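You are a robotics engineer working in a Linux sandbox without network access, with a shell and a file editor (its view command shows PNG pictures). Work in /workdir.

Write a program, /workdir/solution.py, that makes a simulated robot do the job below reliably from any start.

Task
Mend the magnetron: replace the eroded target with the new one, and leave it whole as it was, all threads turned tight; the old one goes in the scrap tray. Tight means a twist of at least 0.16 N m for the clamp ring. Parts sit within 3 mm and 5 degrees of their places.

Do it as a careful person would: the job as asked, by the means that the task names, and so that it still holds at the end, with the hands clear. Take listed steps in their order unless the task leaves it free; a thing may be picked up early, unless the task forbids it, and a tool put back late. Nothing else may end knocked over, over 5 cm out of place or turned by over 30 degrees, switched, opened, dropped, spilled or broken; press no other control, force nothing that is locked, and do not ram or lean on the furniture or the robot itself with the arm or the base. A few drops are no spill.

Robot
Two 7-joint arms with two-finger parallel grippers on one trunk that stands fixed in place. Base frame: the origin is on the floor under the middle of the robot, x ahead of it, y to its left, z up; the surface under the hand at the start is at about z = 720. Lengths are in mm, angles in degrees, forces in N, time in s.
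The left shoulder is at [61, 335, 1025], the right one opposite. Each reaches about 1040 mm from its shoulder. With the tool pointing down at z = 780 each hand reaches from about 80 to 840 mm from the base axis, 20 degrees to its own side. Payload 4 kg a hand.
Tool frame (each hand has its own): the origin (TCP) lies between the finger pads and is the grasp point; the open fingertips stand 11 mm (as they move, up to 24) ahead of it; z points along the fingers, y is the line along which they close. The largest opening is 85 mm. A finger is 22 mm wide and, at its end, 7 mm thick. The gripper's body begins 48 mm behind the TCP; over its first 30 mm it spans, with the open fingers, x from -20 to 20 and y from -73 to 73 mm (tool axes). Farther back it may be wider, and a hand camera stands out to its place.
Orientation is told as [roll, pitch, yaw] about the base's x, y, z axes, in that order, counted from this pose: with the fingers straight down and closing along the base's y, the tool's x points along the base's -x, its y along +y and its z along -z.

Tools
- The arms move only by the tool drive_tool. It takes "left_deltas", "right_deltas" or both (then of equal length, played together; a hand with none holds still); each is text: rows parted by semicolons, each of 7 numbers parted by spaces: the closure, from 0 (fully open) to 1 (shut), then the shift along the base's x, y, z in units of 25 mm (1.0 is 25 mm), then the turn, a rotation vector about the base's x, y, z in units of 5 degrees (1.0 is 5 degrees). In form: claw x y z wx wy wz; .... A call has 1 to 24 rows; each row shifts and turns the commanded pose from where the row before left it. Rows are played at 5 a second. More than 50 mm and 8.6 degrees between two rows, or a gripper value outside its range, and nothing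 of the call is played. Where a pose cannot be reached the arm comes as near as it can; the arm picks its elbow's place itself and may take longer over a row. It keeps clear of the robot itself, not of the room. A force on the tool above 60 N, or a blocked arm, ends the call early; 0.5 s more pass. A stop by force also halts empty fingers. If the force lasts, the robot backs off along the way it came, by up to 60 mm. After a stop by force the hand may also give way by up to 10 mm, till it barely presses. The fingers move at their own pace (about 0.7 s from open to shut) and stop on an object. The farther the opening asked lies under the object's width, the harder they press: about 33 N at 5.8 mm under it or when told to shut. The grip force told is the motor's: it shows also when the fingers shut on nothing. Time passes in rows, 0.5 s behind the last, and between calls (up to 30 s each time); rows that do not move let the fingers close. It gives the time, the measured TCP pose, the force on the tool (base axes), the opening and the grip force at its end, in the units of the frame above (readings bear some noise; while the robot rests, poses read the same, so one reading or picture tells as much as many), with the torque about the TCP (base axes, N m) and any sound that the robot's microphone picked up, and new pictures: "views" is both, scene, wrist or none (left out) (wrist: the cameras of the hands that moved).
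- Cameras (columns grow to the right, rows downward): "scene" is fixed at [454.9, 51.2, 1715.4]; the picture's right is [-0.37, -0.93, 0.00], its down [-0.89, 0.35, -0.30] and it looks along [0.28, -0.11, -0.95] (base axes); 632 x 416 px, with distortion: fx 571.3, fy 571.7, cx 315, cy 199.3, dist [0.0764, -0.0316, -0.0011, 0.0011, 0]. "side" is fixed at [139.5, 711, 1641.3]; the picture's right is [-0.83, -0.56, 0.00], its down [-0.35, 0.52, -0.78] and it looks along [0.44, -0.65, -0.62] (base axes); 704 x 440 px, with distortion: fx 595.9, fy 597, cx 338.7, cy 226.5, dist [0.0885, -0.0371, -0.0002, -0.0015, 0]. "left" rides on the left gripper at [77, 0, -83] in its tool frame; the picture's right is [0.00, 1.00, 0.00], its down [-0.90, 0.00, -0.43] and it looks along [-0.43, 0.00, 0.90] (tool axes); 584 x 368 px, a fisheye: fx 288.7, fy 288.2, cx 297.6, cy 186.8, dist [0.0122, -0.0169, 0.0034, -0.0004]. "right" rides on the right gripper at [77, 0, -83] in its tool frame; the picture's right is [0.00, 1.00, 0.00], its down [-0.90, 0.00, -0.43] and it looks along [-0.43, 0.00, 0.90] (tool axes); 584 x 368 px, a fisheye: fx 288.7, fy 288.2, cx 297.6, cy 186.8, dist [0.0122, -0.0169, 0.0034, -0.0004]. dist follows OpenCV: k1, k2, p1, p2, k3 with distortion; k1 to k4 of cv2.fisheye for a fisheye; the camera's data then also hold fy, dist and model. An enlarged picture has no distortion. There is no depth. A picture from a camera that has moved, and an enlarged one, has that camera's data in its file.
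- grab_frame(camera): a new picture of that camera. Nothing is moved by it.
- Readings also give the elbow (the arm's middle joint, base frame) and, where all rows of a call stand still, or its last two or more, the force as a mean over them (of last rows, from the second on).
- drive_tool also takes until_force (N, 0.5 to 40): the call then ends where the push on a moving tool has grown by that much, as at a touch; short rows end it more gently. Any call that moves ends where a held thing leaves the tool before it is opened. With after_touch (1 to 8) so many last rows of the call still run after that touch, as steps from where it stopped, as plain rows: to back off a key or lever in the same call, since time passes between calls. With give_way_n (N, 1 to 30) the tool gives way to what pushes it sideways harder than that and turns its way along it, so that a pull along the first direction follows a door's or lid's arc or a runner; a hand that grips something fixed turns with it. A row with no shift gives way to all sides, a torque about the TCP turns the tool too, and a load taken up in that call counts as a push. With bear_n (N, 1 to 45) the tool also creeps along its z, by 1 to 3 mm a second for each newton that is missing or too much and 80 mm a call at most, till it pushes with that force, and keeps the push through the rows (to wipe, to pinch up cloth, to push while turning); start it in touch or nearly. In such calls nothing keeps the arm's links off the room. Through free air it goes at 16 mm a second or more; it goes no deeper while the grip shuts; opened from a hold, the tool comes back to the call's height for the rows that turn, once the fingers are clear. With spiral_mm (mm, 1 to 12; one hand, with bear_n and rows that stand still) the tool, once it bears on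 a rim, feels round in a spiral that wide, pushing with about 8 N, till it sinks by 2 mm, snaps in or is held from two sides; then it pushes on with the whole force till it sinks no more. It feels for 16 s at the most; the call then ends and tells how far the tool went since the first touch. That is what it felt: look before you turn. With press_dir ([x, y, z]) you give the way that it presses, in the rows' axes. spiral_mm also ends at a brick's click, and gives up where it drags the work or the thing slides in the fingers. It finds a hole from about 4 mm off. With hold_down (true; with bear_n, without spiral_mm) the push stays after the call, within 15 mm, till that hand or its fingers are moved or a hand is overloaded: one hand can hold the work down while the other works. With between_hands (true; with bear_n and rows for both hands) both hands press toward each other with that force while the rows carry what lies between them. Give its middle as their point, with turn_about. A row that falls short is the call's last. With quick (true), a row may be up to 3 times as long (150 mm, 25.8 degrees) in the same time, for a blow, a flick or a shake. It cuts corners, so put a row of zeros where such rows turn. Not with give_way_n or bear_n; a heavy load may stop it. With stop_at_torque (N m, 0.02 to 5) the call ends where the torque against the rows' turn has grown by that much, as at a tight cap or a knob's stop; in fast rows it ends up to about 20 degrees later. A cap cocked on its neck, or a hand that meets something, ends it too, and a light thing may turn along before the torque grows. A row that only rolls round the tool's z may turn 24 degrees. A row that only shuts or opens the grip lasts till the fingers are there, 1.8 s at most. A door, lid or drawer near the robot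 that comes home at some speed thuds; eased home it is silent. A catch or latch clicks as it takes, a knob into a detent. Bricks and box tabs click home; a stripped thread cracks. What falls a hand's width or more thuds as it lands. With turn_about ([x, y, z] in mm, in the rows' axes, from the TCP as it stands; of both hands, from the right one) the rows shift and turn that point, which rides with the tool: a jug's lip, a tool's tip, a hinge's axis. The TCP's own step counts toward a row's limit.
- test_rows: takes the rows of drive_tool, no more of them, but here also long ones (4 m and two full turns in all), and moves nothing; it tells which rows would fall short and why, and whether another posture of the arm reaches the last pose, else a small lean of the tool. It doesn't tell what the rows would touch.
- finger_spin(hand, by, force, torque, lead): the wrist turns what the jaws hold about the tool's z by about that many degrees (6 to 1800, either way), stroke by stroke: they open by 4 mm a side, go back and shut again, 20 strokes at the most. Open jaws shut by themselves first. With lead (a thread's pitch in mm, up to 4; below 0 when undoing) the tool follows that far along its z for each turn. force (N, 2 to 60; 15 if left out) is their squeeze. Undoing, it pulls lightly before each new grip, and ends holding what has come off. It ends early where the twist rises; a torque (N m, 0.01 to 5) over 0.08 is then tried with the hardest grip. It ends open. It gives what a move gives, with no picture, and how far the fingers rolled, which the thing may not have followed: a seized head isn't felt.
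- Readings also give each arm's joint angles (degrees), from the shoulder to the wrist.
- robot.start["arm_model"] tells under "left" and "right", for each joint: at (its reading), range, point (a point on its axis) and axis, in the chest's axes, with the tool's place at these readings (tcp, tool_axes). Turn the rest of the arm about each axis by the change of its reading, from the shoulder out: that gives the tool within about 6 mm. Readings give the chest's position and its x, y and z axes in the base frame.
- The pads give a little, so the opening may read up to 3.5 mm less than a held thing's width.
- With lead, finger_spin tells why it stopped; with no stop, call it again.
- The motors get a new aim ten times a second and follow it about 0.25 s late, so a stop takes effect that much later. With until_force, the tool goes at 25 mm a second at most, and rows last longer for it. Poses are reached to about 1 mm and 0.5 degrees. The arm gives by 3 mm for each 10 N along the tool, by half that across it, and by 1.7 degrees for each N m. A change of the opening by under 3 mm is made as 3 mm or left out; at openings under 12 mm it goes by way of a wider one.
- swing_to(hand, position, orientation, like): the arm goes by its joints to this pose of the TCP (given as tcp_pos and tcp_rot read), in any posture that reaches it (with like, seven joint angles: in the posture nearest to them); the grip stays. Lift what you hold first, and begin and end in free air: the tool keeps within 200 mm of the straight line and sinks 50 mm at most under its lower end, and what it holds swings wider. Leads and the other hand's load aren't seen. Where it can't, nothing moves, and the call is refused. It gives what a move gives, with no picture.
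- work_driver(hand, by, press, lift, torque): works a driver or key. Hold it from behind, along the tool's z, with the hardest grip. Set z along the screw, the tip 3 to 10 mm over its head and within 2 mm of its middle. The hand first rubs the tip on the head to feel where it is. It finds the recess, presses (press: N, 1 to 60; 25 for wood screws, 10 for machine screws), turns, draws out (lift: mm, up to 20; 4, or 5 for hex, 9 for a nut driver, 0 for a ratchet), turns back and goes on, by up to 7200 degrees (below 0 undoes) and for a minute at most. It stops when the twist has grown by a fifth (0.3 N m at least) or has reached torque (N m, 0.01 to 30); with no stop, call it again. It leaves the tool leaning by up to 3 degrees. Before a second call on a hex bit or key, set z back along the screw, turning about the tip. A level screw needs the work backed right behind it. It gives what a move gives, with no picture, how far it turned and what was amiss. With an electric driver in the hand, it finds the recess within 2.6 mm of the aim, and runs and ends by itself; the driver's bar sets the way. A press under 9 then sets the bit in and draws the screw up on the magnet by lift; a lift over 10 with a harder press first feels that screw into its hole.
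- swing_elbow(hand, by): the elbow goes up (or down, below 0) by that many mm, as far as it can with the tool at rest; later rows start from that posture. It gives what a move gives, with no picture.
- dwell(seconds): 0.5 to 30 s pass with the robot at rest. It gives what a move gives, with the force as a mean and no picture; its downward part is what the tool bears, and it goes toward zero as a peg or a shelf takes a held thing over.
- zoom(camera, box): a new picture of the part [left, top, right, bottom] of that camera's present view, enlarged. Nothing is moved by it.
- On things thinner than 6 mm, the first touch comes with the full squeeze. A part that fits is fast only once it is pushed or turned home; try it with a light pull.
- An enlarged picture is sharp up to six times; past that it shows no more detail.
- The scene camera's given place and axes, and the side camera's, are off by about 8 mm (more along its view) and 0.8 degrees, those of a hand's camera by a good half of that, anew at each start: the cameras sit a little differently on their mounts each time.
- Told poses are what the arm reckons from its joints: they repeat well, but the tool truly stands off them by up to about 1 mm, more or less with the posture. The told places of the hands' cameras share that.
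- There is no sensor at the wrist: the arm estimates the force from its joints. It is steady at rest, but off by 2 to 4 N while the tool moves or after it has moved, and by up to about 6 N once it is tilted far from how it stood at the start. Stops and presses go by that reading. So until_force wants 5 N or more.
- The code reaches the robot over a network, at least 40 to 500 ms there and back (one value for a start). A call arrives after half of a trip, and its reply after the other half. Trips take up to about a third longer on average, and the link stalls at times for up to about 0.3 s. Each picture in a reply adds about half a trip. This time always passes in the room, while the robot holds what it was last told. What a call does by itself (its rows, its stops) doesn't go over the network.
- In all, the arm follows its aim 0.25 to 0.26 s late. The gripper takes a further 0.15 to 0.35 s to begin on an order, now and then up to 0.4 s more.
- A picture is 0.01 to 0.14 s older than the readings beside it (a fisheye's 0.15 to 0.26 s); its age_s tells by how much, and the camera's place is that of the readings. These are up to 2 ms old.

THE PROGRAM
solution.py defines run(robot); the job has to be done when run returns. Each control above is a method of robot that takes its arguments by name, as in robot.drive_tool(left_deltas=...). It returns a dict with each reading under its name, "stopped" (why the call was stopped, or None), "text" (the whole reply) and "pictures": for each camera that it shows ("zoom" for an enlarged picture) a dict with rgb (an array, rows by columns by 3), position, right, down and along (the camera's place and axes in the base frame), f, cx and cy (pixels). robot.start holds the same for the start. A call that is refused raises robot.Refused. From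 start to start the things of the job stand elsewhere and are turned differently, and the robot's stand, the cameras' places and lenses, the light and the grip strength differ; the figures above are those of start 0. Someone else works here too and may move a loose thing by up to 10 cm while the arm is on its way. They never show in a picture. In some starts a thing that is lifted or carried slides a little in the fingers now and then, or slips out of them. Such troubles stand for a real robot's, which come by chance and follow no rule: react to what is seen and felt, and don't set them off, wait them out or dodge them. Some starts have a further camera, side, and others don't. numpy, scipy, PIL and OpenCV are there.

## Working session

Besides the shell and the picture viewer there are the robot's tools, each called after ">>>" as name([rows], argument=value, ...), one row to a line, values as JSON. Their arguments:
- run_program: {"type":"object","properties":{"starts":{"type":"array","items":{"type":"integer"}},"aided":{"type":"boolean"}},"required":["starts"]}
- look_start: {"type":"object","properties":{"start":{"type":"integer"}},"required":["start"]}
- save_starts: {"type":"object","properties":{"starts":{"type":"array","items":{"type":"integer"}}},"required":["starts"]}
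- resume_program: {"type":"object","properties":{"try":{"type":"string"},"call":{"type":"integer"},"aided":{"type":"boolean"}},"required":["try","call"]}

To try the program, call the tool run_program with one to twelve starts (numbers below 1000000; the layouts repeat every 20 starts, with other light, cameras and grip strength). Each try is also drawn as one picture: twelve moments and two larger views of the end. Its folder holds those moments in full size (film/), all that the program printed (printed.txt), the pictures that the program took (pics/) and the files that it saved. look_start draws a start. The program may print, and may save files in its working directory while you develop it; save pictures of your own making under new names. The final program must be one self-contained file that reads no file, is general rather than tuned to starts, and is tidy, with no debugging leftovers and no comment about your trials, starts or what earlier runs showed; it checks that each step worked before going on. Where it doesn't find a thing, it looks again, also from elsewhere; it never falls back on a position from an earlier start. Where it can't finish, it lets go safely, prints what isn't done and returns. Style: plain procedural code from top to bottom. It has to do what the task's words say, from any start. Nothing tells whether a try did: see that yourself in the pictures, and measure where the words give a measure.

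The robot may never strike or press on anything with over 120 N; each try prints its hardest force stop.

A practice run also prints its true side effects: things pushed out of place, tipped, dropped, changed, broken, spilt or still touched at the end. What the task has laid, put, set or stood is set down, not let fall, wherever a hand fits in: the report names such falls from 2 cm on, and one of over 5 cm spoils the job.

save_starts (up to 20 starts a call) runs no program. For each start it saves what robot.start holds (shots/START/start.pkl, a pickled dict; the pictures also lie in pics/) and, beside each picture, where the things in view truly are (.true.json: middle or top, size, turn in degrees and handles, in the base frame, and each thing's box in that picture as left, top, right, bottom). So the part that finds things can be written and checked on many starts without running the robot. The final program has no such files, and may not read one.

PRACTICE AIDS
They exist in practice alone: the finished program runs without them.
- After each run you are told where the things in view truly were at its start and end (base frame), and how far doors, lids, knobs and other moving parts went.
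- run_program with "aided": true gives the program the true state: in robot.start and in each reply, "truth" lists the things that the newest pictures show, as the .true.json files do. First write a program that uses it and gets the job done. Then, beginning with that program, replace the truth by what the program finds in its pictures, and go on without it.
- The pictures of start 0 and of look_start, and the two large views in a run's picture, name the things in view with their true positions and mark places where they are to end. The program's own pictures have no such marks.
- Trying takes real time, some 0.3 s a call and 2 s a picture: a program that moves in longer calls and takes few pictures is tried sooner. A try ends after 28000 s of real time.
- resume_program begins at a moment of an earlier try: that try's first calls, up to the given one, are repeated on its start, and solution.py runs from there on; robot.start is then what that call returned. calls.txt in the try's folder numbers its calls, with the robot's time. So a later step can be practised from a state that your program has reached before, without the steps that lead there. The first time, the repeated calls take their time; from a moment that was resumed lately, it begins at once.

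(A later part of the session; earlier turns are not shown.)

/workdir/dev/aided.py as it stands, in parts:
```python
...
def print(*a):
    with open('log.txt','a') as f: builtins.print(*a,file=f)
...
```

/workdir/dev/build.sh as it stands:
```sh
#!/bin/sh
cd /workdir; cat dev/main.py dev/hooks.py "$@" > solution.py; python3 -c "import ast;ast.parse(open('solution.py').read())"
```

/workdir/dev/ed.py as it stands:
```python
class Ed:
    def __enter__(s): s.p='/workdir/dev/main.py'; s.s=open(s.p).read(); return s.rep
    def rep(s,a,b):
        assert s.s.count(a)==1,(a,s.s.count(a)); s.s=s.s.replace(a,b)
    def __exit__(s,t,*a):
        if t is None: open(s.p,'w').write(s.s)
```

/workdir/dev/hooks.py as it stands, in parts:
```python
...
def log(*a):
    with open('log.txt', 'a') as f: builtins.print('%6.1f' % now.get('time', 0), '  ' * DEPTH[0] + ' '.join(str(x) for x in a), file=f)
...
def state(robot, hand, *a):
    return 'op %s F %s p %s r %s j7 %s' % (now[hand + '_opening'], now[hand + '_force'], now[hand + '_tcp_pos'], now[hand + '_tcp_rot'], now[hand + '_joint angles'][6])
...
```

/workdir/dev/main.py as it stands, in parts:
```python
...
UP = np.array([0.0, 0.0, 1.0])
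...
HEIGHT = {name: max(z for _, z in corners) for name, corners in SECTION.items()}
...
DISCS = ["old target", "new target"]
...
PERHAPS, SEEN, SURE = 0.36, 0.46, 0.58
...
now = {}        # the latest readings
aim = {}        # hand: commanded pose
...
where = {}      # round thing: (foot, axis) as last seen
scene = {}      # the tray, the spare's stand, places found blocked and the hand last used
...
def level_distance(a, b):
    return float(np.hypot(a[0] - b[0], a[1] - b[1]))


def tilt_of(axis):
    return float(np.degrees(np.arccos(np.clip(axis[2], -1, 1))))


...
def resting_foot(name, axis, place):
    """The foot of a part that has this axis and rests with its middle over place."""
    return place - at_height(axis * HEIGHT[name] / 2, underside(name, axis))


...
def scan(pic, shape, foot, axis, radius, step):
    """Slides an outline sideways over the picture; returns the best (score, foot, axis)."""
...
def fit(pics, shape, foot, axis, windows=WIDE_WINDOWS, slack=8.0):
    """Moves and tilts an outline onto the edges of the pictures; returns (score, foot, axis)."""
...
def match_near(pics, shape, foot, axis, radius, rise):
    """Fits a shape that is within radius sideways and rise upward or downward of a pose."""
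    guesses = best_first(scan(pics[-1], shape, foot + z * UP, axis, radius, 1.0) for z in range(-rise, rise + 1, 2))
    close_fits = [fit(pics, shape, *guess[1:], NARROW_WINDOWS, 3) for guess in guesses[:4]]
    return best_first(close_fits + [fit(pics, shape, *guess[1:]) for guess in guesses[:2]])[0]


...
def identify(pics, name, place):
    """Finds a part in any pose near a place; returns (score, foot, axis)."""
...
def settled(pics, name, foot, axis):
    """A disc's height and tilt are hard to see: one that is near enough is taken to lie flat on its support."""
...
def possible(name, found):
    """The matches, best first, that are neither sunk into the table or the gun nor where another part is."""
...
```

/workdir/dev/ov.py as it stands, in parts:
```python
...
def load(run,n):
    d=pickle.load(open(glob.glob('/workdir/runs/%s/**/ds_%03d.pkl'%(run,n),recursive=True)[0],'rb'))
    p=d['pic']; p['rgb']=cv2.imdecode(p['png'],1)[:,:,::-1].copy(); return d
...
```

View /workdir/pics/m.png

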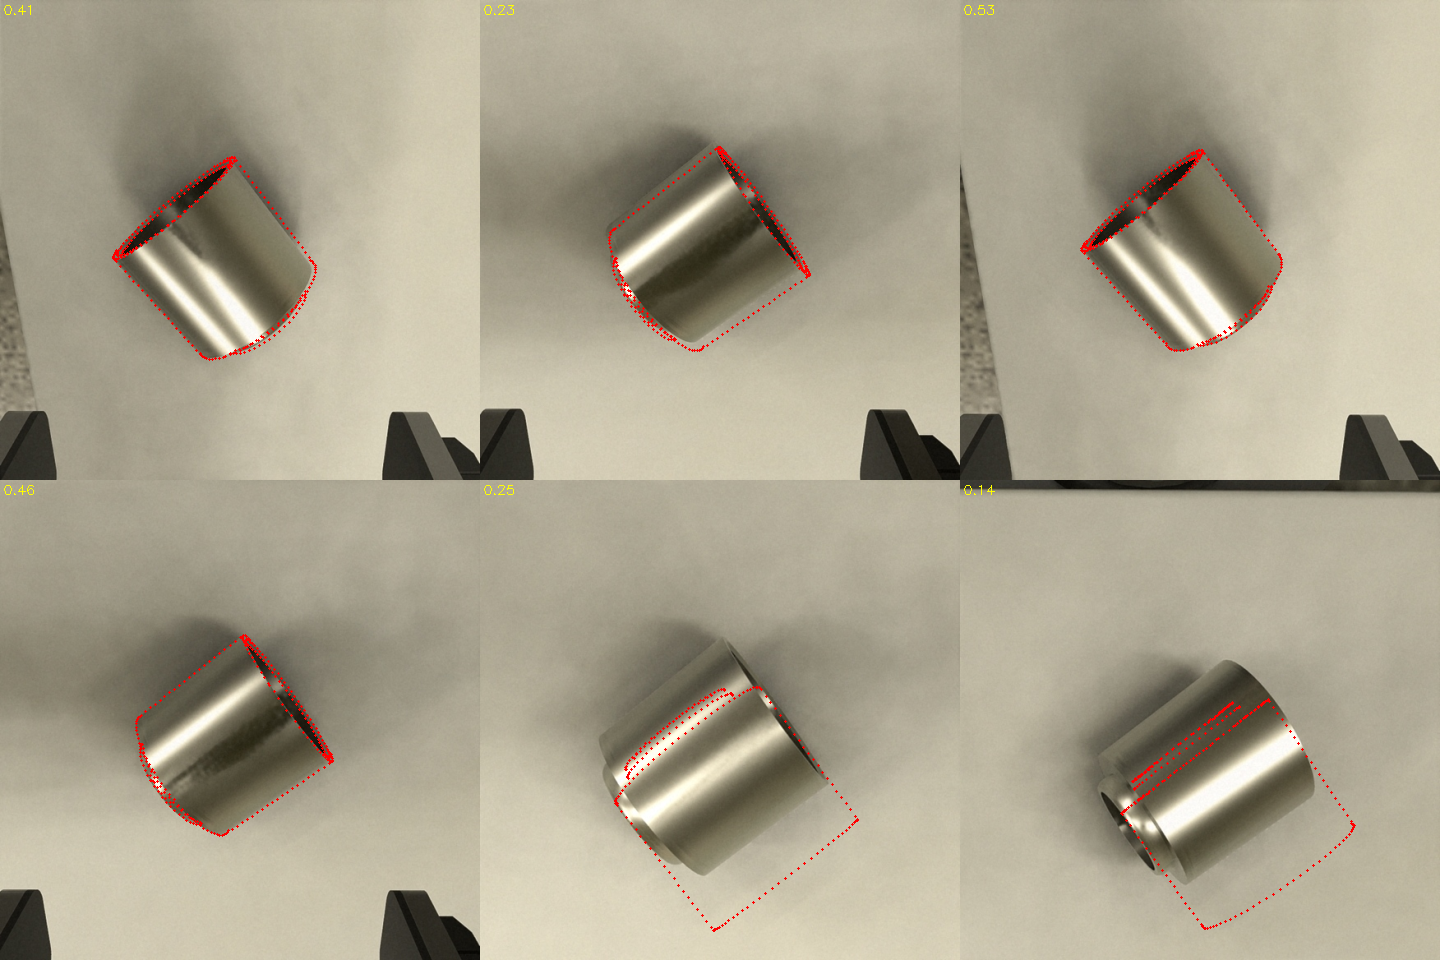

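```bash
cd /workdir; nproc; cat > dev/u9.py <<'EOF'
"""single-view identify on close-ups of tumbled parts"""
import sys,glob,re,os,time; sys.path.insert(0,'dev')
os.environ['OMP_NUM_THREADS']='1'; os.environ['OPENBLAS_NUM_THREADS']='1'
from ov import *
from multiprocessing import Pool
cv2.setNumThreads(1)
TN={'chimney':'gun chimney','shield':'ground shield','ring':'clamp ring','old target':'eroded target','new target':'target'}
def cases():
    C=[]
    for f in sorted(glob.glob('runs/019*/log.txt')+glob.glob('runs/022*/log.txt')):
        L=open(f).read().split('\n'); run=f.split('/')[1]; pics=[]
        for l in L:
            m=re.search(r' pic (\d+)$',l)
            if m: pics.append(int(m.group(1)))
            m=re.search(r'identify \((\{\},?)+\) ([a-z ]+) \[([^\]]*)\]',l)
            if m:
                k=l.count('{}'); n=m.group(2); place=np.array(m.group(3).split(),float)
                d=pickle.load(open('runs/%s/ds_%03d.pkl'%(run,pics[-1]),'rb')) if os.path.exists('runs/%s/ds_%03d.pkl'%(run,pics[-1])) else pickle.load(open(glob.glob('runs/%s/**/ds_%03d.pkl'%(run,pics[-1]),recursive=True)[0],'rb'))
                t=[t for t in d['truth'] if t['name']==TN[n]]
                if t and M.level_distance(t[0]['centre'],place)<38: C.append((run,pics[-k:],n,place,t[0]['centre'],t[0]['tilt']))
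    return C
def one(c):
    run,ns,n,place,cen,tilt=c
    D=[load(run,k) for k in ns]; M.where.clear(); M.where.update(D[0]['where']); M.scene.update(D[0]['scene'])
    t=time.time(); s,f,a=M.identify([d['pic'] for d in D],n,place)
    return s,np.linalg.norm(f+a*M.HEIGHT[n]/2-cen),abs(min(M.tilt_of(a),180-M.tilt_of(a))-min(tilt,180-tilt)) if n in M.DISCS else abs(M.tilt_of(a)-tilt),time.time()-t
if __name__=='__main__':
    if not os.path.exists('dev/u9.pkl'): pickle.dump(cases(),open('dev/u9.pkl','wb'))
    C=[c for c in pickle.load(open('dev/u9.pkl','rb')) if len(sys.argv)<2 or c[2] in sys.argv[1:]]
    R=Pool(int(os.cpu_count())).map(one,C,1)
    import collections; G=collections.defaultdict(list)
    for c,r in zip(C,R): G[c[2],len(c[1]),'lying' if 30<c[5]<150 else 'flat'].append((r,c))
    for k in sorted(G):
        v=G[k]; good=[r[0] for r,c in v if r[1]<(12 if k[1]==1 else 3.5) and r[2]<8]
        print(k,'%d/%d'%(len(good),len(v)),'min %.2f med %.2f'%(min(good+[9]),np.median(good+[0.5])),'t %.1f'%np.mean([r[3] for r,c in v]),[(c[0][-9:],c[1][-1],round(r[0],2),round(r[1]),round(r[2])) for r,c in v if not(r[1]<(12 if k[1]==1 else 3.5) and r[2]<8)][:5])
EOF
time python3 dev/u9.py
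```

```text
2
('chimney', 1, 'flat') 3/3 min 0.73 med 0.74 t 0.5 []
('chimney', 1, 'lying') 3/3 min 0.53 med 0.55 t 1.1 []
('chimney', 2, 'flat') 16/16 min 0.64 med 0.70 t 1.2 []
('chimney', 2, 'lying') 18/18 min 0.51 med 0.59 t 1.4 []
('new target', 1, 'flat') 15/15 min 0.62 med 0.68 t 0.4 []
('new target', 2, 'flat') 20/20 min 0.57 med 0.62 t 0.9 []
('new target', 2, 'lying') 2/2 min 0.59 med 0.59 t 1.0 []
('old target', 1, 'flat') 2/2 min 0.67 med 0.67 t 0.4 []
('old target', 2, 'flat') 10/10 min 0.54 med 0.64 t 1.3 []
('old target', 2, 'lying') 3/3 min 0.53 med 0.54 t 1.8 []
('ring', 1, 'flat') 8/8 min 0.62 med 0.66 t 0.7 []
('ring', 2, 'flat') 19/19 min 0.56 med 0.67 t 1.9 []
('ring', 2, 'lying') 9/9 min 0.54 med 0.59 t 2.2 []
('shield', 1, 'flat') 8/8 min 0.53 med 0.62 t 1.4 []
('shield', 1, 'lying') 9/15 min 0.39 med 0.49 t 2.3 [('9_start36', 116, np.float64(0.32), 34, 1), ('9_start37', 61, np.float64(0.3), 19, 2), ('9_start37', 68, np.float64(0.34), 26, 3), ('9_start37', 84, np.float64(0.25), 26, 0), ('2_start53', 127, np.float64(0.24), 25, 14)]
('shield', 2, 'flat') 13/13 min 0.49 med 0.58 t 4.1 []
('shield', 2, 'lying') 23/24 min 0.44 med 0.49 t 5.2 [('2_start53', 124, np.float64(0.32), 5, 0)]
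real	3m12.687s
user	6m15.123s
sys	0m2.150s
```

```bash
cd /workdir; cp dev/main.py dev/main_v2.py; PYTHONPATH=dev python3 - <<'EOF'
from ed import Ed
with Ed() as rep:
    rep('''            guesses = possible(name, [scan(pic, shape, resting_foot(name, axis, floor), axis, 40, 2.5)
                                      for axis in axes for floor in floors])
            fits = possible(name, [fit([pic], shape, *guess[1:]) for guess in guesses[:12]])
''','''            on_table, higher = (possible(name, [scan(pic, shape, resting_foot(name, axis, floor), axis, 40, 2.5)
                                                for axis in axes for floor in some])
                                for some in (floors[:1], floors[1:]))
            fits = possible(name, [fit([pic], shape, *guess[1:]) for guess in on_table[:6] + higher[:8]])
''')
    rep('''            if tilt_of(abs(axis)) < 15:
                found.append(match_near(pics, shape, foot, np.sign(axis[2]) * UP, 8, 6))
''','''            straightened = np.sign(axis[2]) * UP if tilt_of(abs(axis)) < 15 else axis
            found.append(match_near(pics, shape, foot, straightened, 8, 6))
''')
EOF
time python3 dev/u9.py shield
```

```text
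('shield', 1, 'flat') 8/8 min 0.53 med 0.62 t 1.4 []
('shield', 1, 'lying') 9/15 min 0.28 med 0.49 t 2.6 [('9_start36', 116, np.float64(0.32), 34, 1), ('9_start37', 61, np.float64(0.33), 15, 2), ('9_start37', 68, np.float64(0.32), 17, 3), ('9_start37', 84, np.float64(0.26), 24, 0), ('9_start38', 68, np.float64(0.46), 12, 1)]
('shield', 2, 'flat') 13/13 min 0.49 med 0.58 t 4.6 []
('shield', 2, 'lying') 24/24 min 0.44 med 0.49 t 6.4 []
real	2m13.683s
user	4m22.141s
sys	0m0.555s
```

```bash
cd /workdir; PYTHONPATH=dev python3 - <<'EOF'
from ed import Ed
with Ed() as rep:
    rep('''    # The shield mirrors what is round it, so less of its outline shows.
    is_seen = score > (SEEN - 0.07 if name == "shield" else SEEN)
    if is_seen:
        where[name] = settled(pics, name, foot, axis)
    return is_seen''','''    if score > SEEN:
        where[name] = settled(pics, name, foot, axis)
    return score > SEEN''')
    rep('''        best = ((min if name in DISCS else np.mean)(scores), *found[0][1:])
''','''        score = min(scores) if name in DISCS else np.mean(scores)
        # The shield mirrors what is round it, so less of its outline shows.
        best = (score + 0.07 * (name == "shield"), *found[0][1:])
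''')
EOF
cat > dev/offs.py <<'EOF'

# ======== development: miss the seat on purpose
DONE = set(); RNG = [None]
_seat = seat
def seat(robot, hand, name, hold, place):
    if name not in DONE:
        DONE.add(name); a = RNG[0].uniform(0, 6.28); r = RNG[0].uniform(1.0, 2.5) + 1.0 * (name in ('shield', 'chimney'))
        place = place + r * np.array([np.cos(a), np.sin(a), 0]); log('OFFSET', name, '%.1f' % r, place)
    VERB[0] = True; _seat(robot, hand, name, hold, place)
VERB = [False]
_play2 = play
def play(robot, hand, poses, **o):
    r = _play2(robot, hand, poses, **o)
    if VERB[0]: log('  ..', o, 'aim', aim[hand], state(robot, hand), [l for l in now['text'].split('\n') if not l.startswith(('left_', 'right_', 'chest', 'time')) and 'joints allow' not in l])
    return r
_locate = locate
def locate(*a):
    VERB[0] = False; return _locate(*a)
_run2 = run
def run(robot):
    DONE.clear(); RNG[0] = np.random.default_rng(int(abs(np.sum(robot.start['left_tcp_pos'])) * 10)); _run2(robot)
EOF
sh dev/build.sh dev/offs.py
```

```text
(no output)
```

>>> run_program(starts=[74,76,79], aided=true)

```text
start 74: the program ran to its end; ended at 965 s after 471 calls; force stops 0; side effects: none; picture: runs/023_start74/film.png
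truly, at the start (base frame, mm): target middle [640.0, -160.0, 748.0], turned -90.0 degrees; ground shield middle [650.0, 10.0, 775.0], turned -90.0 degrees; gun chimney middle [650.0, 10.0, 815.0], turned -90.0 degrees; clamp ring middle [650.0, 10.0, 784.0], turned -90.0 degrees; eroded target middle [650.0, 10.0, 786.0], turned -90.0 degrees; scrap top [622.0, 181.0, 724.0], turned -87.0 degrees; scrap tray middle [622.0, 181.0, 732.0], turned -87.0 degrees; thumb nut middle [605.0, 360.0, 726.0], turned -90.0 degrees; thumb nut middle [605.0, 425.0, 726.0], turned -90.0 degrees; water cap middle [690.0, 390.0, 731.0], turned -90.0 degrees; coated wafer middle [605.0, -400.0, 755.0], turned 0.0 degrees; ceramic insulator middle [605.0, 495.0, 729.0], turned -90.0 degrees; dummy wafer middle [635.0, -400.0, 755.0], turned 0.0 degrees
truly, at the end (base frame, mm): target middle [649.0, 10.0, 787.0], turned -120.0 degrees; ground shield middle [560.0, -90.0, 749.0], turned -90.0 degrees; gun chimney middle [520.0, 10.0, 737.0], turned -90.0 degrees; clamp ring middle [490.0, 111.0, 730.0], turned -127.0 degrees; eroded target middle [621.0, 179.0, 728.0], turned -90.0 degrees; scrap top [622.0, 181.0, 724.0], turned -87.0 degrees; coated wafer middle [605.0, -400.0, 755.0], turned 0.0 degrees; dummy wafer middle [635.0, -400.0, 755.0], turned 0.0 degrees; thumb nut middle [605.0, 425.0, 726.0], turned -90.0 degrees; ceramic insulator middle [605.0, 495.0, 729.0], turned -90.0 degrees; thumb nut middle [605.0, 360.0, 726.0], turned -90.0 degrees; baffle disc middle [665.0, -400.0, 755.0], turned 0.0 degrees; ceramic insulator middle [605.0, 555.0, 729.0], turned -90.0 degrees; coated wafer middle [695.0, -400.0, 755.0], turned 0.0 degrees; water cap middle [690.0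, 390.0, 731.0], turned -90.0 degrees; emitter block middle [680.0, 505.0, 727.0], turned -86.0 degrees
Stopped: the clamp ring does not tighten in its place. Not done: fit the new target and tighten the clamp ring; put back the ground shield; put back the chimney.

start 76: the program ran to its end; ended at 509 s after 267 calls; force stops 0; side effects: none; picture: runs/023_start76/film.png
truly, at the start (base frame, mm): target middle [540.0, -60.0, 748.0], turned -90.0 degrees; ground shield middle [550.0, 110.0, 775.0], turned -90.0 degrees; gun chimney middle [550.0, 110.0, 815.0], turned -90.0 degrees; clamp ring middle [550.0, 110.0, 784.0], turned -90.0 degrees; eroded target middle [550.0, 110.0, 786.0], turned -90.0 degrees; scrap top [484.0, 339.0, 724.0], turned -93.0 degrees; scrap tray middle [484.0, 339.0, 732.0], turned -93.0 degrees; thumb nut middle [505.0, 460.0, 726.0], turned -90.0 degrees; water cap middle [590.0, 490.0, 731.0], turned -90.0 degrees; thumb nut middle [505.0, 525.0, 726.0], turned -90.0 degrees; coated wafer middle [505.0, -300.0, 755.0], turned 0.0 degrees; dummy wafer middle [535.0, -300.0, 755.0], turned 0.0 degrees; baffle disc middle [565.0, -300.0, 755.0], turned 0.0 degrees; ceramic insulator middle [505.0, 595.0, 729.0], turned -90.0 degrees; coated wafer middle [595.0, -300.0, 755.0], turned 0.0 degrees; coated wafer middle [625.0, -300.0, 755.0], turned 0.0 degrees
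truly, at the end (base frame, mm): target middle [550.0, 110.0, 786.0], turned -90.0 degrees; ground shield middle [550.0, 110.0, 775.0], turned -92.0 degrees; gun chimney middle [550.0, 109.0, 815.0], turned -90.0 degrees; clamp ring middle [550.0, 110.0, 784.0], turned -103.0 degrees; eroded target middle [485.0, 335.0, 728.0], turned -78.0 degrees; scrap top [484.0, 339.0, 724.0], turned -93.0 degrees; coated wafer middle [505.0, -300.0, 755.0], turned 0.0 degrees; thumb nut middle [505.0, 460.0, 726.0], turned -90.0 degrees; dummy wafer middle [535.0, -300.0, 755.0], turned 0.0 degrees; scrap tray middle [484.0, 339.0, 732.0], turned -93.0 degrees; thumb nut middle [505.0, 525.0, 726.0], turned -90.0 degrees; baffle disc middle [565.0, -300.0, 755.0], turned 0.0 degrees; water cap middle [590.0, 490.0, 731.0], turned -90.0 degrees; coated wafer middle [595.0, -300.0, 755.0], turned 0.0 degrees; ceramic insulator middle [505.0, 595.0, 729.0], turned -90.0 degrees; coated wafer middle [625.0, -300.0, 755.0], turned 0.0 degrees
The magnetron has its new target and is whole again; the eroded one is in the scrap tray.

start 79: the program ran to its end; ended at 491 s after 264 calls; force stops 0; side effects: none; picture: runs/023_start79/film.png
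truly, at the start (base frame, mm): target middle [540.0, -160.0, 748.0], turned -90.0 degrees; ground shield middle [550.0, 10.0, 775.0], turned -90.0 degrees; gun chimney middle [550.0, 10.0, 815.0], turned -90.0 degrees; clamp ring middle [550.0, 10.0, 784.0], turned -90.0 degrees; eroded target middle [550.0, 10.0, 786.0], turned -90.0 degrees; scrap top [650.0, 168.0, 724.0], turned -102.0 degrees; coated wafer middle [505.0, -400.0, 755.0], turned 0.0 degrees; dummy wafer middle [535.0, -400.0, 755.0], turned 0.0 degrees; baffle disc middle [565.0, -400.0, 755.0], turned 0.0 degrees; coated wafer middle [595.0, -400.0, 755.0], turned 0.0 degrees; coated wafer middle [625.0, -400.0, 755.0], turned 0.0 degrees; thumb nut middle [505.0, 360.0, 726.0], turned -90.0 degrees; scrap tray middle [650.0, 168.0, 732.0], turned -102.0 degrees
truly, at the end (base frame, mm): target middle [550.0, 10.0, 786.0], turned -90.0 degrees; ground shield middle [550.0, 9.0, 775.0], turned -90.0 degrees; gun chimney middle [550.0, 9.0, 815.0], turned -91.0 degrees; clamp ring middle [550.0, 10.0, 784.0], turned -88.0 degrees; eroded target middle [648.0, 164.0, 728.0], turned -90.0 degrees; scrap top [650.0, 168.0, 724.0], turned -102.0 degrees; coated wafer middle [505.0, -400.0, 755.0], turned 0.0 degrees; dummy wafer middle [535.0, -400.0, 755.0], turned 0.0 degrees; baffle disc middle [565.0, -400.0, 755.0], turned 0.0 degrees; thumb nut middle [505.0, 425.0, 726.0], turned -90.0 degrees; ceramic insulator middle [505.0, 495.0, 729.0], turned -90.0 degrees; thumb nut middle [505.0, 360.0, 726.0], turned -90.0 degrees; coated wafer middle [595.0, -400.0, 755.0], turned 0.0 degrees; ceramic insulator middle [505.0, 555.0, 729.0], turned -90.0 degrees; coated wafer middle [625.0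, -400.0, 755.0], turned 0.0 degrees; water cap middle [590.0, 390.0, 731.0], turned -90.0 degrees
The magnetron has its new target and is whole again; the eroded one is in the scrap tray.
```

```bash
cd /workdir; awk '/OFFSET new/{p=1} p' runs/023_start74/log.txt | sed 's/  */ /g; s/\.0 / /g; s/\.0\]/]/g; s/\.0,/,/g' | cut -c1-330 | head -32; echo; grep -E "glance|examine|spin|tighten|SOUND" runs/023_start74/log.txt | awk '$1>370' | sed 's/  */ /g; s/\.0 / /g; s/\.0\]/]/g; s/\.0,/,/g' | cut -c1-190 | head -40
```

```text
 309.6 OFFSET new target 2.3 [648.1 11 782.3]
 310.7 pic 26
 310.7 match_near ({}) {} [650.6 10.3 791.5] T0.0@0 9 6 -> (0.71,[650.3 10 794.6],T0.4@177) 
 311.9 .. {} aim [647.6 11.1 813.9 0 0 0] op 38 F [-1.2, 0.5, 0.8] p [647.2, 10.9, 814.6] r [-0.2, 0.1, -0.4] j7 132.1 []
 313.8 .. {'until_force': 8} aim [647.9 11 813.9 0 0 0] op 38 F [-0.9, -0.1, 0.6] p [648.4, 11.1, 814.7] r [-0.1, 0.1, -0.4] j7 132.3 []
 315.6 .. {'until_force': 6} aim [648.4 11.5 810 -0.4 0.1 -0.1] op 38 F [-0.1, 0.2, 2.2] p [648.4, 11.5, 810] r [-0.1, 0.1, -0.4] j7 132.2 ["stopped in row 6 (right hand): the force on the tool changed by as much as was asked; the commanded pose now lies on the row's line, as far along as the tool got"]
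 315.6 lower right new target ([-0.5 -0.1 21.7],T179.5@0) [648.1 11 782.3] -> 1.88 op 38 F [-0.1, 0.2, 2.2] p [648.4, 11.5, 810] r [-0.1, 0.1, -0.4] j7 132.2 
 327.6 !! play right {'bear_n': 10, 'spiral_mm': 3, 'press_dir': [0, 0, -1]} stopped in row 2 (right hand): it sank and bears again, or is held from two sides; the commanded pose is now the measured one err 0 aim [649.2 8.9 808.3 0.5 -0.7 1.1] [15.7, 70.3, -49.3, 44, 46.3, 78.1, 132.5]
 327.6 .. {'bear_n': 10, 'spiral_mm': 3, 'press_dir': [0, 0, -1]} aim [649.2 8.9 808.3 0.5 -0.7 1.1] op 38 F [-1.1, 1.7, 1] p [649.2, 8.9, 808.3] r [1.1, -0.7, 0.5] j7 132.5 ['the right tool went since the first touch: [0.5, -2.7, -1.6]', 'stopped in row 2 (right hand): it sank and bears again, or is held from two sides; the com
 328.4 .. {} aim [649.2 8.9 811.3 0.5 -0.7 0] op 38 F [-1.5, 0.1, -0.4] p [648.7, 9.1, 810.4] r [0, -0.9, 0.6] j7 132.4 []
 329.6 .. {} aim [649.2 8.9 811.3 0.5 -0.7 0] op 49.5 F [-0.9, 0.6, -0.5] p [648.6, 9.1, 811.4] r [0, -0.6, 0.5] j7 132.6 []
 331 .. {} aim [648.7 8.9 856.3 0.5 -0.7 0] op 49.5 F [-0.5, 0.4, 0.5] p [648.4, 9, 856.1] r [0.1, -0.6, 0.5] j7 134.3 []
 331 deliver -> True op 49.5 F [-0.5, 0.4, 0.5] p [648.4, 9, 856.1] r [0.1, -0.6, 0.5] j7 134.3 
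 333.1 pic 27
 333.1 match_near ({}) {} [650.1 9.3 782.7] T0.0@0 12 6 -> (0.67,[649.6 8.8 782.7],T2.1@65) 
 333.1 glance right new target -> True mid [649.9 8.8 786.3] T0.0@85 TRUE [649, 9, 787] tilt 3 
 333.1 put -> right 
 333.1 > put ring gun
 338.7 pic 28
 338.7 match_near ({}) {} [490.8 109.9 720.1] T0.0@0 12 6 -> (0.70,[490.9 109.8 720.1],T0.1@22) 
 338.7 glance right ring -> True mid [490.9 109.8 729.8] T0.1@22 TRUE [491, 110, 730] tilt 0 
 347 grasp right ring 0.00 0 -> True op 49.5 F [-2.1, 0.3, 1.1] p [490.8, 109.4, 744] r [-0.1, -0.1, -0.1] j7 106.5 
 347 > deliver right ring gun 0.00
 354 carry right ring ([-0.1 0 14.2],T179.8@-180) [650.2 9.9 780] 0.00 0 799.30 -> True op 49.5 F [-1.1, 1.2, -0.6] p [649.2, 8.9, 822.4] r [-0.1, 0, -0.1] j7 133.6 
 354 OFFSET ring 1.2 [651.3 9.6 780]
 355.1 pic 29
 355.1 match_near ({}) {} [649.2 8.9 796.5] T0.0@0 9 6 -> (0.68,[649.8 9 799.6],T0.3@175) 
 356.6 .. {} aim [650.8 9.6 817.7 0 0 0] op 49.5 F [0, -0.1, 0.4] p [650.2, 9.2, 816.5] r [-0.1, -0.1, -0.1] j7 133.5 []
 358.7 .. {'until_force': 8} aim [651.4 10 813.4 0 0 0] op 49.5 F [-0.6, 0.2, 0.3] p [651.3, 9.5, 813] r [-0.1, -0.1, -0.1] j7 133.7 []
 360.8 .. {'until_force': 6} aim [650 9.8 804 -0.1 -0.1 -0.1] op 49.5 F [0.4, 1.1, 0.8] p [650, 9.8, 804] r [-0.1, -0.1, -0.1] j7 132.7 ["stopped in row 8 (right hand): the force on the tool changed by as much as was asked; the commanded pose now lies on the row's line, as far along as the tool got"]
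 360.8 lower right ring ([-0.4 -0 13.6],T179.8@0) [651.3 9.6 780] -> 0.63 op 49.5 F [0.4, 1.1, 0.8] p [650, 9.8, 804] r [-0.1, -0.1, -0.1] j7 132.7 
 362.1 .. {} aim [650 9.8 804 -0.1 -0.1 -0.1] op 62 F [-0.6, 0.4, 0.7] p [651.2, 9.1, 804] r [-0.1, 0, -0.1] j7 132.9 []

 411.4 spin 0 the twist at the wrist rose to the torque asked for
 427.9 glance right ring -> True mid [650.3 10.3 785.6] T0.3@39 TRUE [650, 10, 785] tilt 0 
 427.9 tighten_ring -> False 
 430.1 glance right ring -> True mid [650.1 10.2 785.6] T0.3@24 TRUE [650, 10, 785] tilt 0 
 529.9 glance left ring -> True mid [490.6 111 729.8] T0.2@-13 TRUE [491, 111, 730] tilt 0 
 537.5 glance left new target -> True mid [649.5 9.5 786.3] T0.0@28 TRUE [649, 9, 787] tilt 3 
 544.4 glance left ring -> True mid [490.7 110.9 729.8] T0.2@-15 TRUE [491, 111, 730] tilt 0 
 570.9 glance left ring -> True mid [649.8 10.3 790.1] T0.2@-32 TRUE [650, 10, 790] tilt 0 
 570.9 > tighten_ring left
 621.5 spin 0 the twist at the wrist rose to the torque asked for
 639 glance left ring -> True mid [650.7 10.2 785.6] T0.0@-21 TRUE [650, 10, 785] tilt 0 
 639 tighten_ring -> False 
 641.3 glance left ring -> True mid [650.4 9.8 785.6] T0.1@4 TRUE [650, 10, 785] tilt 0 
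 731.7 glance left ring -> True mid [491.6 109.7 729.9] T0.3@146 TRUE [491, 110, 730] tilt 0 
 743.6 glance left new target -> True mid [649.6 9.7 786.3] T0.0@23 TRUE [649, 9, 787] tilt 3 
 749.3 glance left ring -> True mid [491.3 109.7 729.6] T0.2@14 TRUE [491, 110, 730] tilt 0 
 776.2 glance left ring -> True mid [650.1 10.1 789.7] T0.1@18 TRUE [650, 10, 790] tilt 0 
 776.2 > tighten_ring left
 826.5 spin 0 the twist at the wrist rose to the torque asked for
 843.1 glance left ring -> True mid [650.6 9.8 785.8] T0.0@41 TRUE [650, 10, 785] tilt 0 
 843.1 tighten_ring -> False 
 845.3 glance left ring -> True mid [650.6 9.9 786] T0.1@151 TRUE [650, 10, 785] tilt 0 
 950.4 glance left ring -> True mid [490.4 111.5 729.9] T0.3@147 TRUE [490, 111, 730] tilt 0 
```

```bash
cd /workdir; for s in 76 79; do grep -E "OFFSET|lower|  \.\. \{'bear|glance|spin" runs/023_start$s/log.txt | awk '/OFFSET/{p=1} p' | sed 's/  */ /g; s/\.0 / /g; s/\.0\]/]/g; s/\.0,/,/g; s/(\[[^]]*\],T[^)]*) \[/[/; s/ r \[[^]]*\] j7 [-0-9.]*//; s/{.bear[^}]*}//' | cut -c1-220; echo; done; echo; grep -h "lower.*new target.*782.3\]" runs/01[6-9]*/log.txt runs/022*/log.txt | sed 's/.*-> //' | cut -d' ' -f1 | sort -n | tr '\n' ' '
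```

```text
 276.3 OFFSET new target 1.8 [548.6 108.8 782.3]
 282.1 lower left new target [548.6 108.8 782.3] -> 1.24 op 38 F [0.9, -1.6, 1] p [549.4, 108.6, 809.6] 
 292.4 ..  aim [551.4 110.3 807.1 0.6 1 -0.1] op 38 F [1.7, -0.7, 1] p [551.4, 110.3, 807.1] ['the left tool went since the first touch: [1.9, 1.8, -2.6]', 'stopped in row 2 (left hand): it sank and bears again, or is he
 297.6 glance left new target -> True mid [549.3 109.7 786.3] T0.0@160 TRUE [550, 110, 786] tilt 0 
 304.3 glance left ring -> True mid [380.5 209.3 730.2] T0.2@-40 TRUE [381, 209, 730] tilt 0 
 320.1 OFFSET ring 2.4 [551.3 111.8 780]
 326.1 lower left ring [551.3 111.8 780] -> 3.35 op 49.2 F [1.3, -1.3, 0.5] p [550.9, 112.4, 813.7] 
 336.4 ..  aim [550.7 110.4 808.5 0.7 -0.9 -1.4] op 50 F [1.4, -0.1, 0.6] p [550.7, 110.4, 808.5] ['the left tool went since the first touch: [-0.6, -2, -5.2]', 'stopped in row 2 (left hand): it sank and bears again, or 
 341.9 glance left ring -> True mid [549.9 110 789.9] T0.1@123 TRUE [550, 110, 790] tilt 0 
 391.3 spin 124 the twist at the wrist rose to the torque asked for
 419.3 spin 1 the twist at the wrist rose to the torque asked for
 437.1 glance left ring -> True mid [550 109.4 784] T0.3@-148 TRUE [550, 110, 784] tilt 0 
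 443.8 glance left shield -> True mid [460.8 10 749.8] T0.3@3 TRUE [461, 10, 749] tilt 0 
 458.3 OFFSET shield 3.4 [546.6 109.7 746]
 466.6 lower left shield [546.6 109.7 746] -> 0.41 op 58.8 F [3.8, -2.3, -2] p [548.7, 109.6, 793.7] 
 471.1 glance left shield -> True mid [548.9 109.6 775.9] T0.2@1 TRUE [549, 110, 775] tilt 0 
 476 glance left chimney -> True mid [418.6 109.7 737.1] T0.0@-148 TRUE [419, 110, 737] tilt 0 
 490.4 OFFSET chimney 3.1 [551.4 107 798]
 495.8 lower left chimney [551.4 107 798] -> 7.02 op 55.2 F [0.4, -0.6, 0.6] p [552, 106.4, 834.8] 
 501 ..  aim [550.8 109 824.4 -0.2 0.3 0.1] op 54.8 F [1, -1.8, 2] p [550.8, 109, 824.4] ['the left tool went since the first touch: [-1.9, 2.9, -9.9]', 'stopped in row 2 (left hand): it sank and bears again, or is held 
 506.5 glance left chimney -> True mid [549.7 109.1 815.3] T0.2@-19 TRUE [550, 109, 815] tilt 0 

 263.1 OFFSET new target 2.1 [547.9 10.1 782.3]
 269.1 lower left new target [547.9 10.1 782.3] -> 1.32 op 38 F [-0.6, -0.7, -0.1] p [547.7, 9.8, 809.8] 
 281.8 ..  aim [550.3 11.1 808.2 -0.4 0.8 -0.8] op 38 F [-0.1, -0.9, -0.3] p [550.3, 11.1, 808.2] ['the left tool went since the first touch: [2.5, 1.5, -1.6]', 'stopped in row 2 (left hand): it sank and bears again, or 
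 287 glance left new target -> True mid [549.7 10.9 786.3] T0.0@176 TRUE [550, 10, 786] tilt 0 
 292.1 glance left ring -> True mid [460.7 -89.9 730] T0.2@6 TRUE [461, -90, 730] tilt 0 
 306.7 OFFSET ring 2.1 [548.2 9 780]
 313.4 lower left ring [548.2 9 780] -> 0.58 op 49.5 F [0.3, 0.2, 1] p [549.3, 10.3, 805.3] 
 317.8 glance left ring -> True mid [549.5 10.5 790] T0.1@48 TRUE [550, 10, 790] tilt 0 
 367.6 spin 99 the twist at the wrist rose to the torque asked for
 394.8 spin 2 the twist at the wrist rose to the torque asked for
 412.4 glance left ring -> True mid [550 9.9 783.9] T0.1@-92 TRUE [550, 10, 784] tilt 0 
 419.6 glance left shield -> True mid [470.7 109.8 749.9] T0.4@14 TRUE [471, 110, 749] tilt 0 
 434.5 OFFSET shield 3.4 [551.3 13.3 746]
 439.4 lower left shield [551.3 13.3 746] -> 47.96 op 58.7 F [1.3, 0.2, -3.4] p [550.7, 13.8, 836.2] 
 445.8 ..  aim [549.7 10.8 788.8 -0.3 0 -0.1] op 58.7 F [0.4, 1.1, -2.1] p [549.7, 10.8, 788.8] ['the left tool went since the first touch: [-1.2, -2.8, -47.1]', 'stopped in row 2 (left hand): it sank and bears again, or
 450.8 glance left shield -> True mid [550 10.2 775.6] T0.1@26 TRUE [550, 10, 775] tilt 0 
 456 glance left chimney -> True mid [419.7 8.9 737.1] T0.1@12 TRUE [420, 9, 737] tilt 0 
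 470.6 OFFSET chimney 3.5 [552.8 8.3 798]
 476.5 lower left chimney [552.8 8.3 798] -> 6.78 op 55.1 F [-1, 0.8, -0.4] p [553.1, 7.4, 835.1] 
 482.5 ..  aim [551.3 7.7 828.5 -0.5 -1.6 0.1] op 54.8 F [1.5, 1.2, -0.3] p [551.3, 7.7, 828.5] ['the left tool went since the first touch: [-1.9, 0.4, -6.4]', 'stopped in row 2 (left hand): it sank and bears again, or i
 487.8 glance left chimney -> True mid [550 9 815.1] T0.3@17 TRUE [550, 9, 815] tilt 0 


-1.67 -1.23 -1.12 -1.11 -0.75 -0.69 -0.68 -0.66 -0.62 -0.62 -0.55 -0.49 -0.43 -0.39 -0.22 -0.19 0.00 0.12 0.22 0.40 0.54 0.70 1.01 
```

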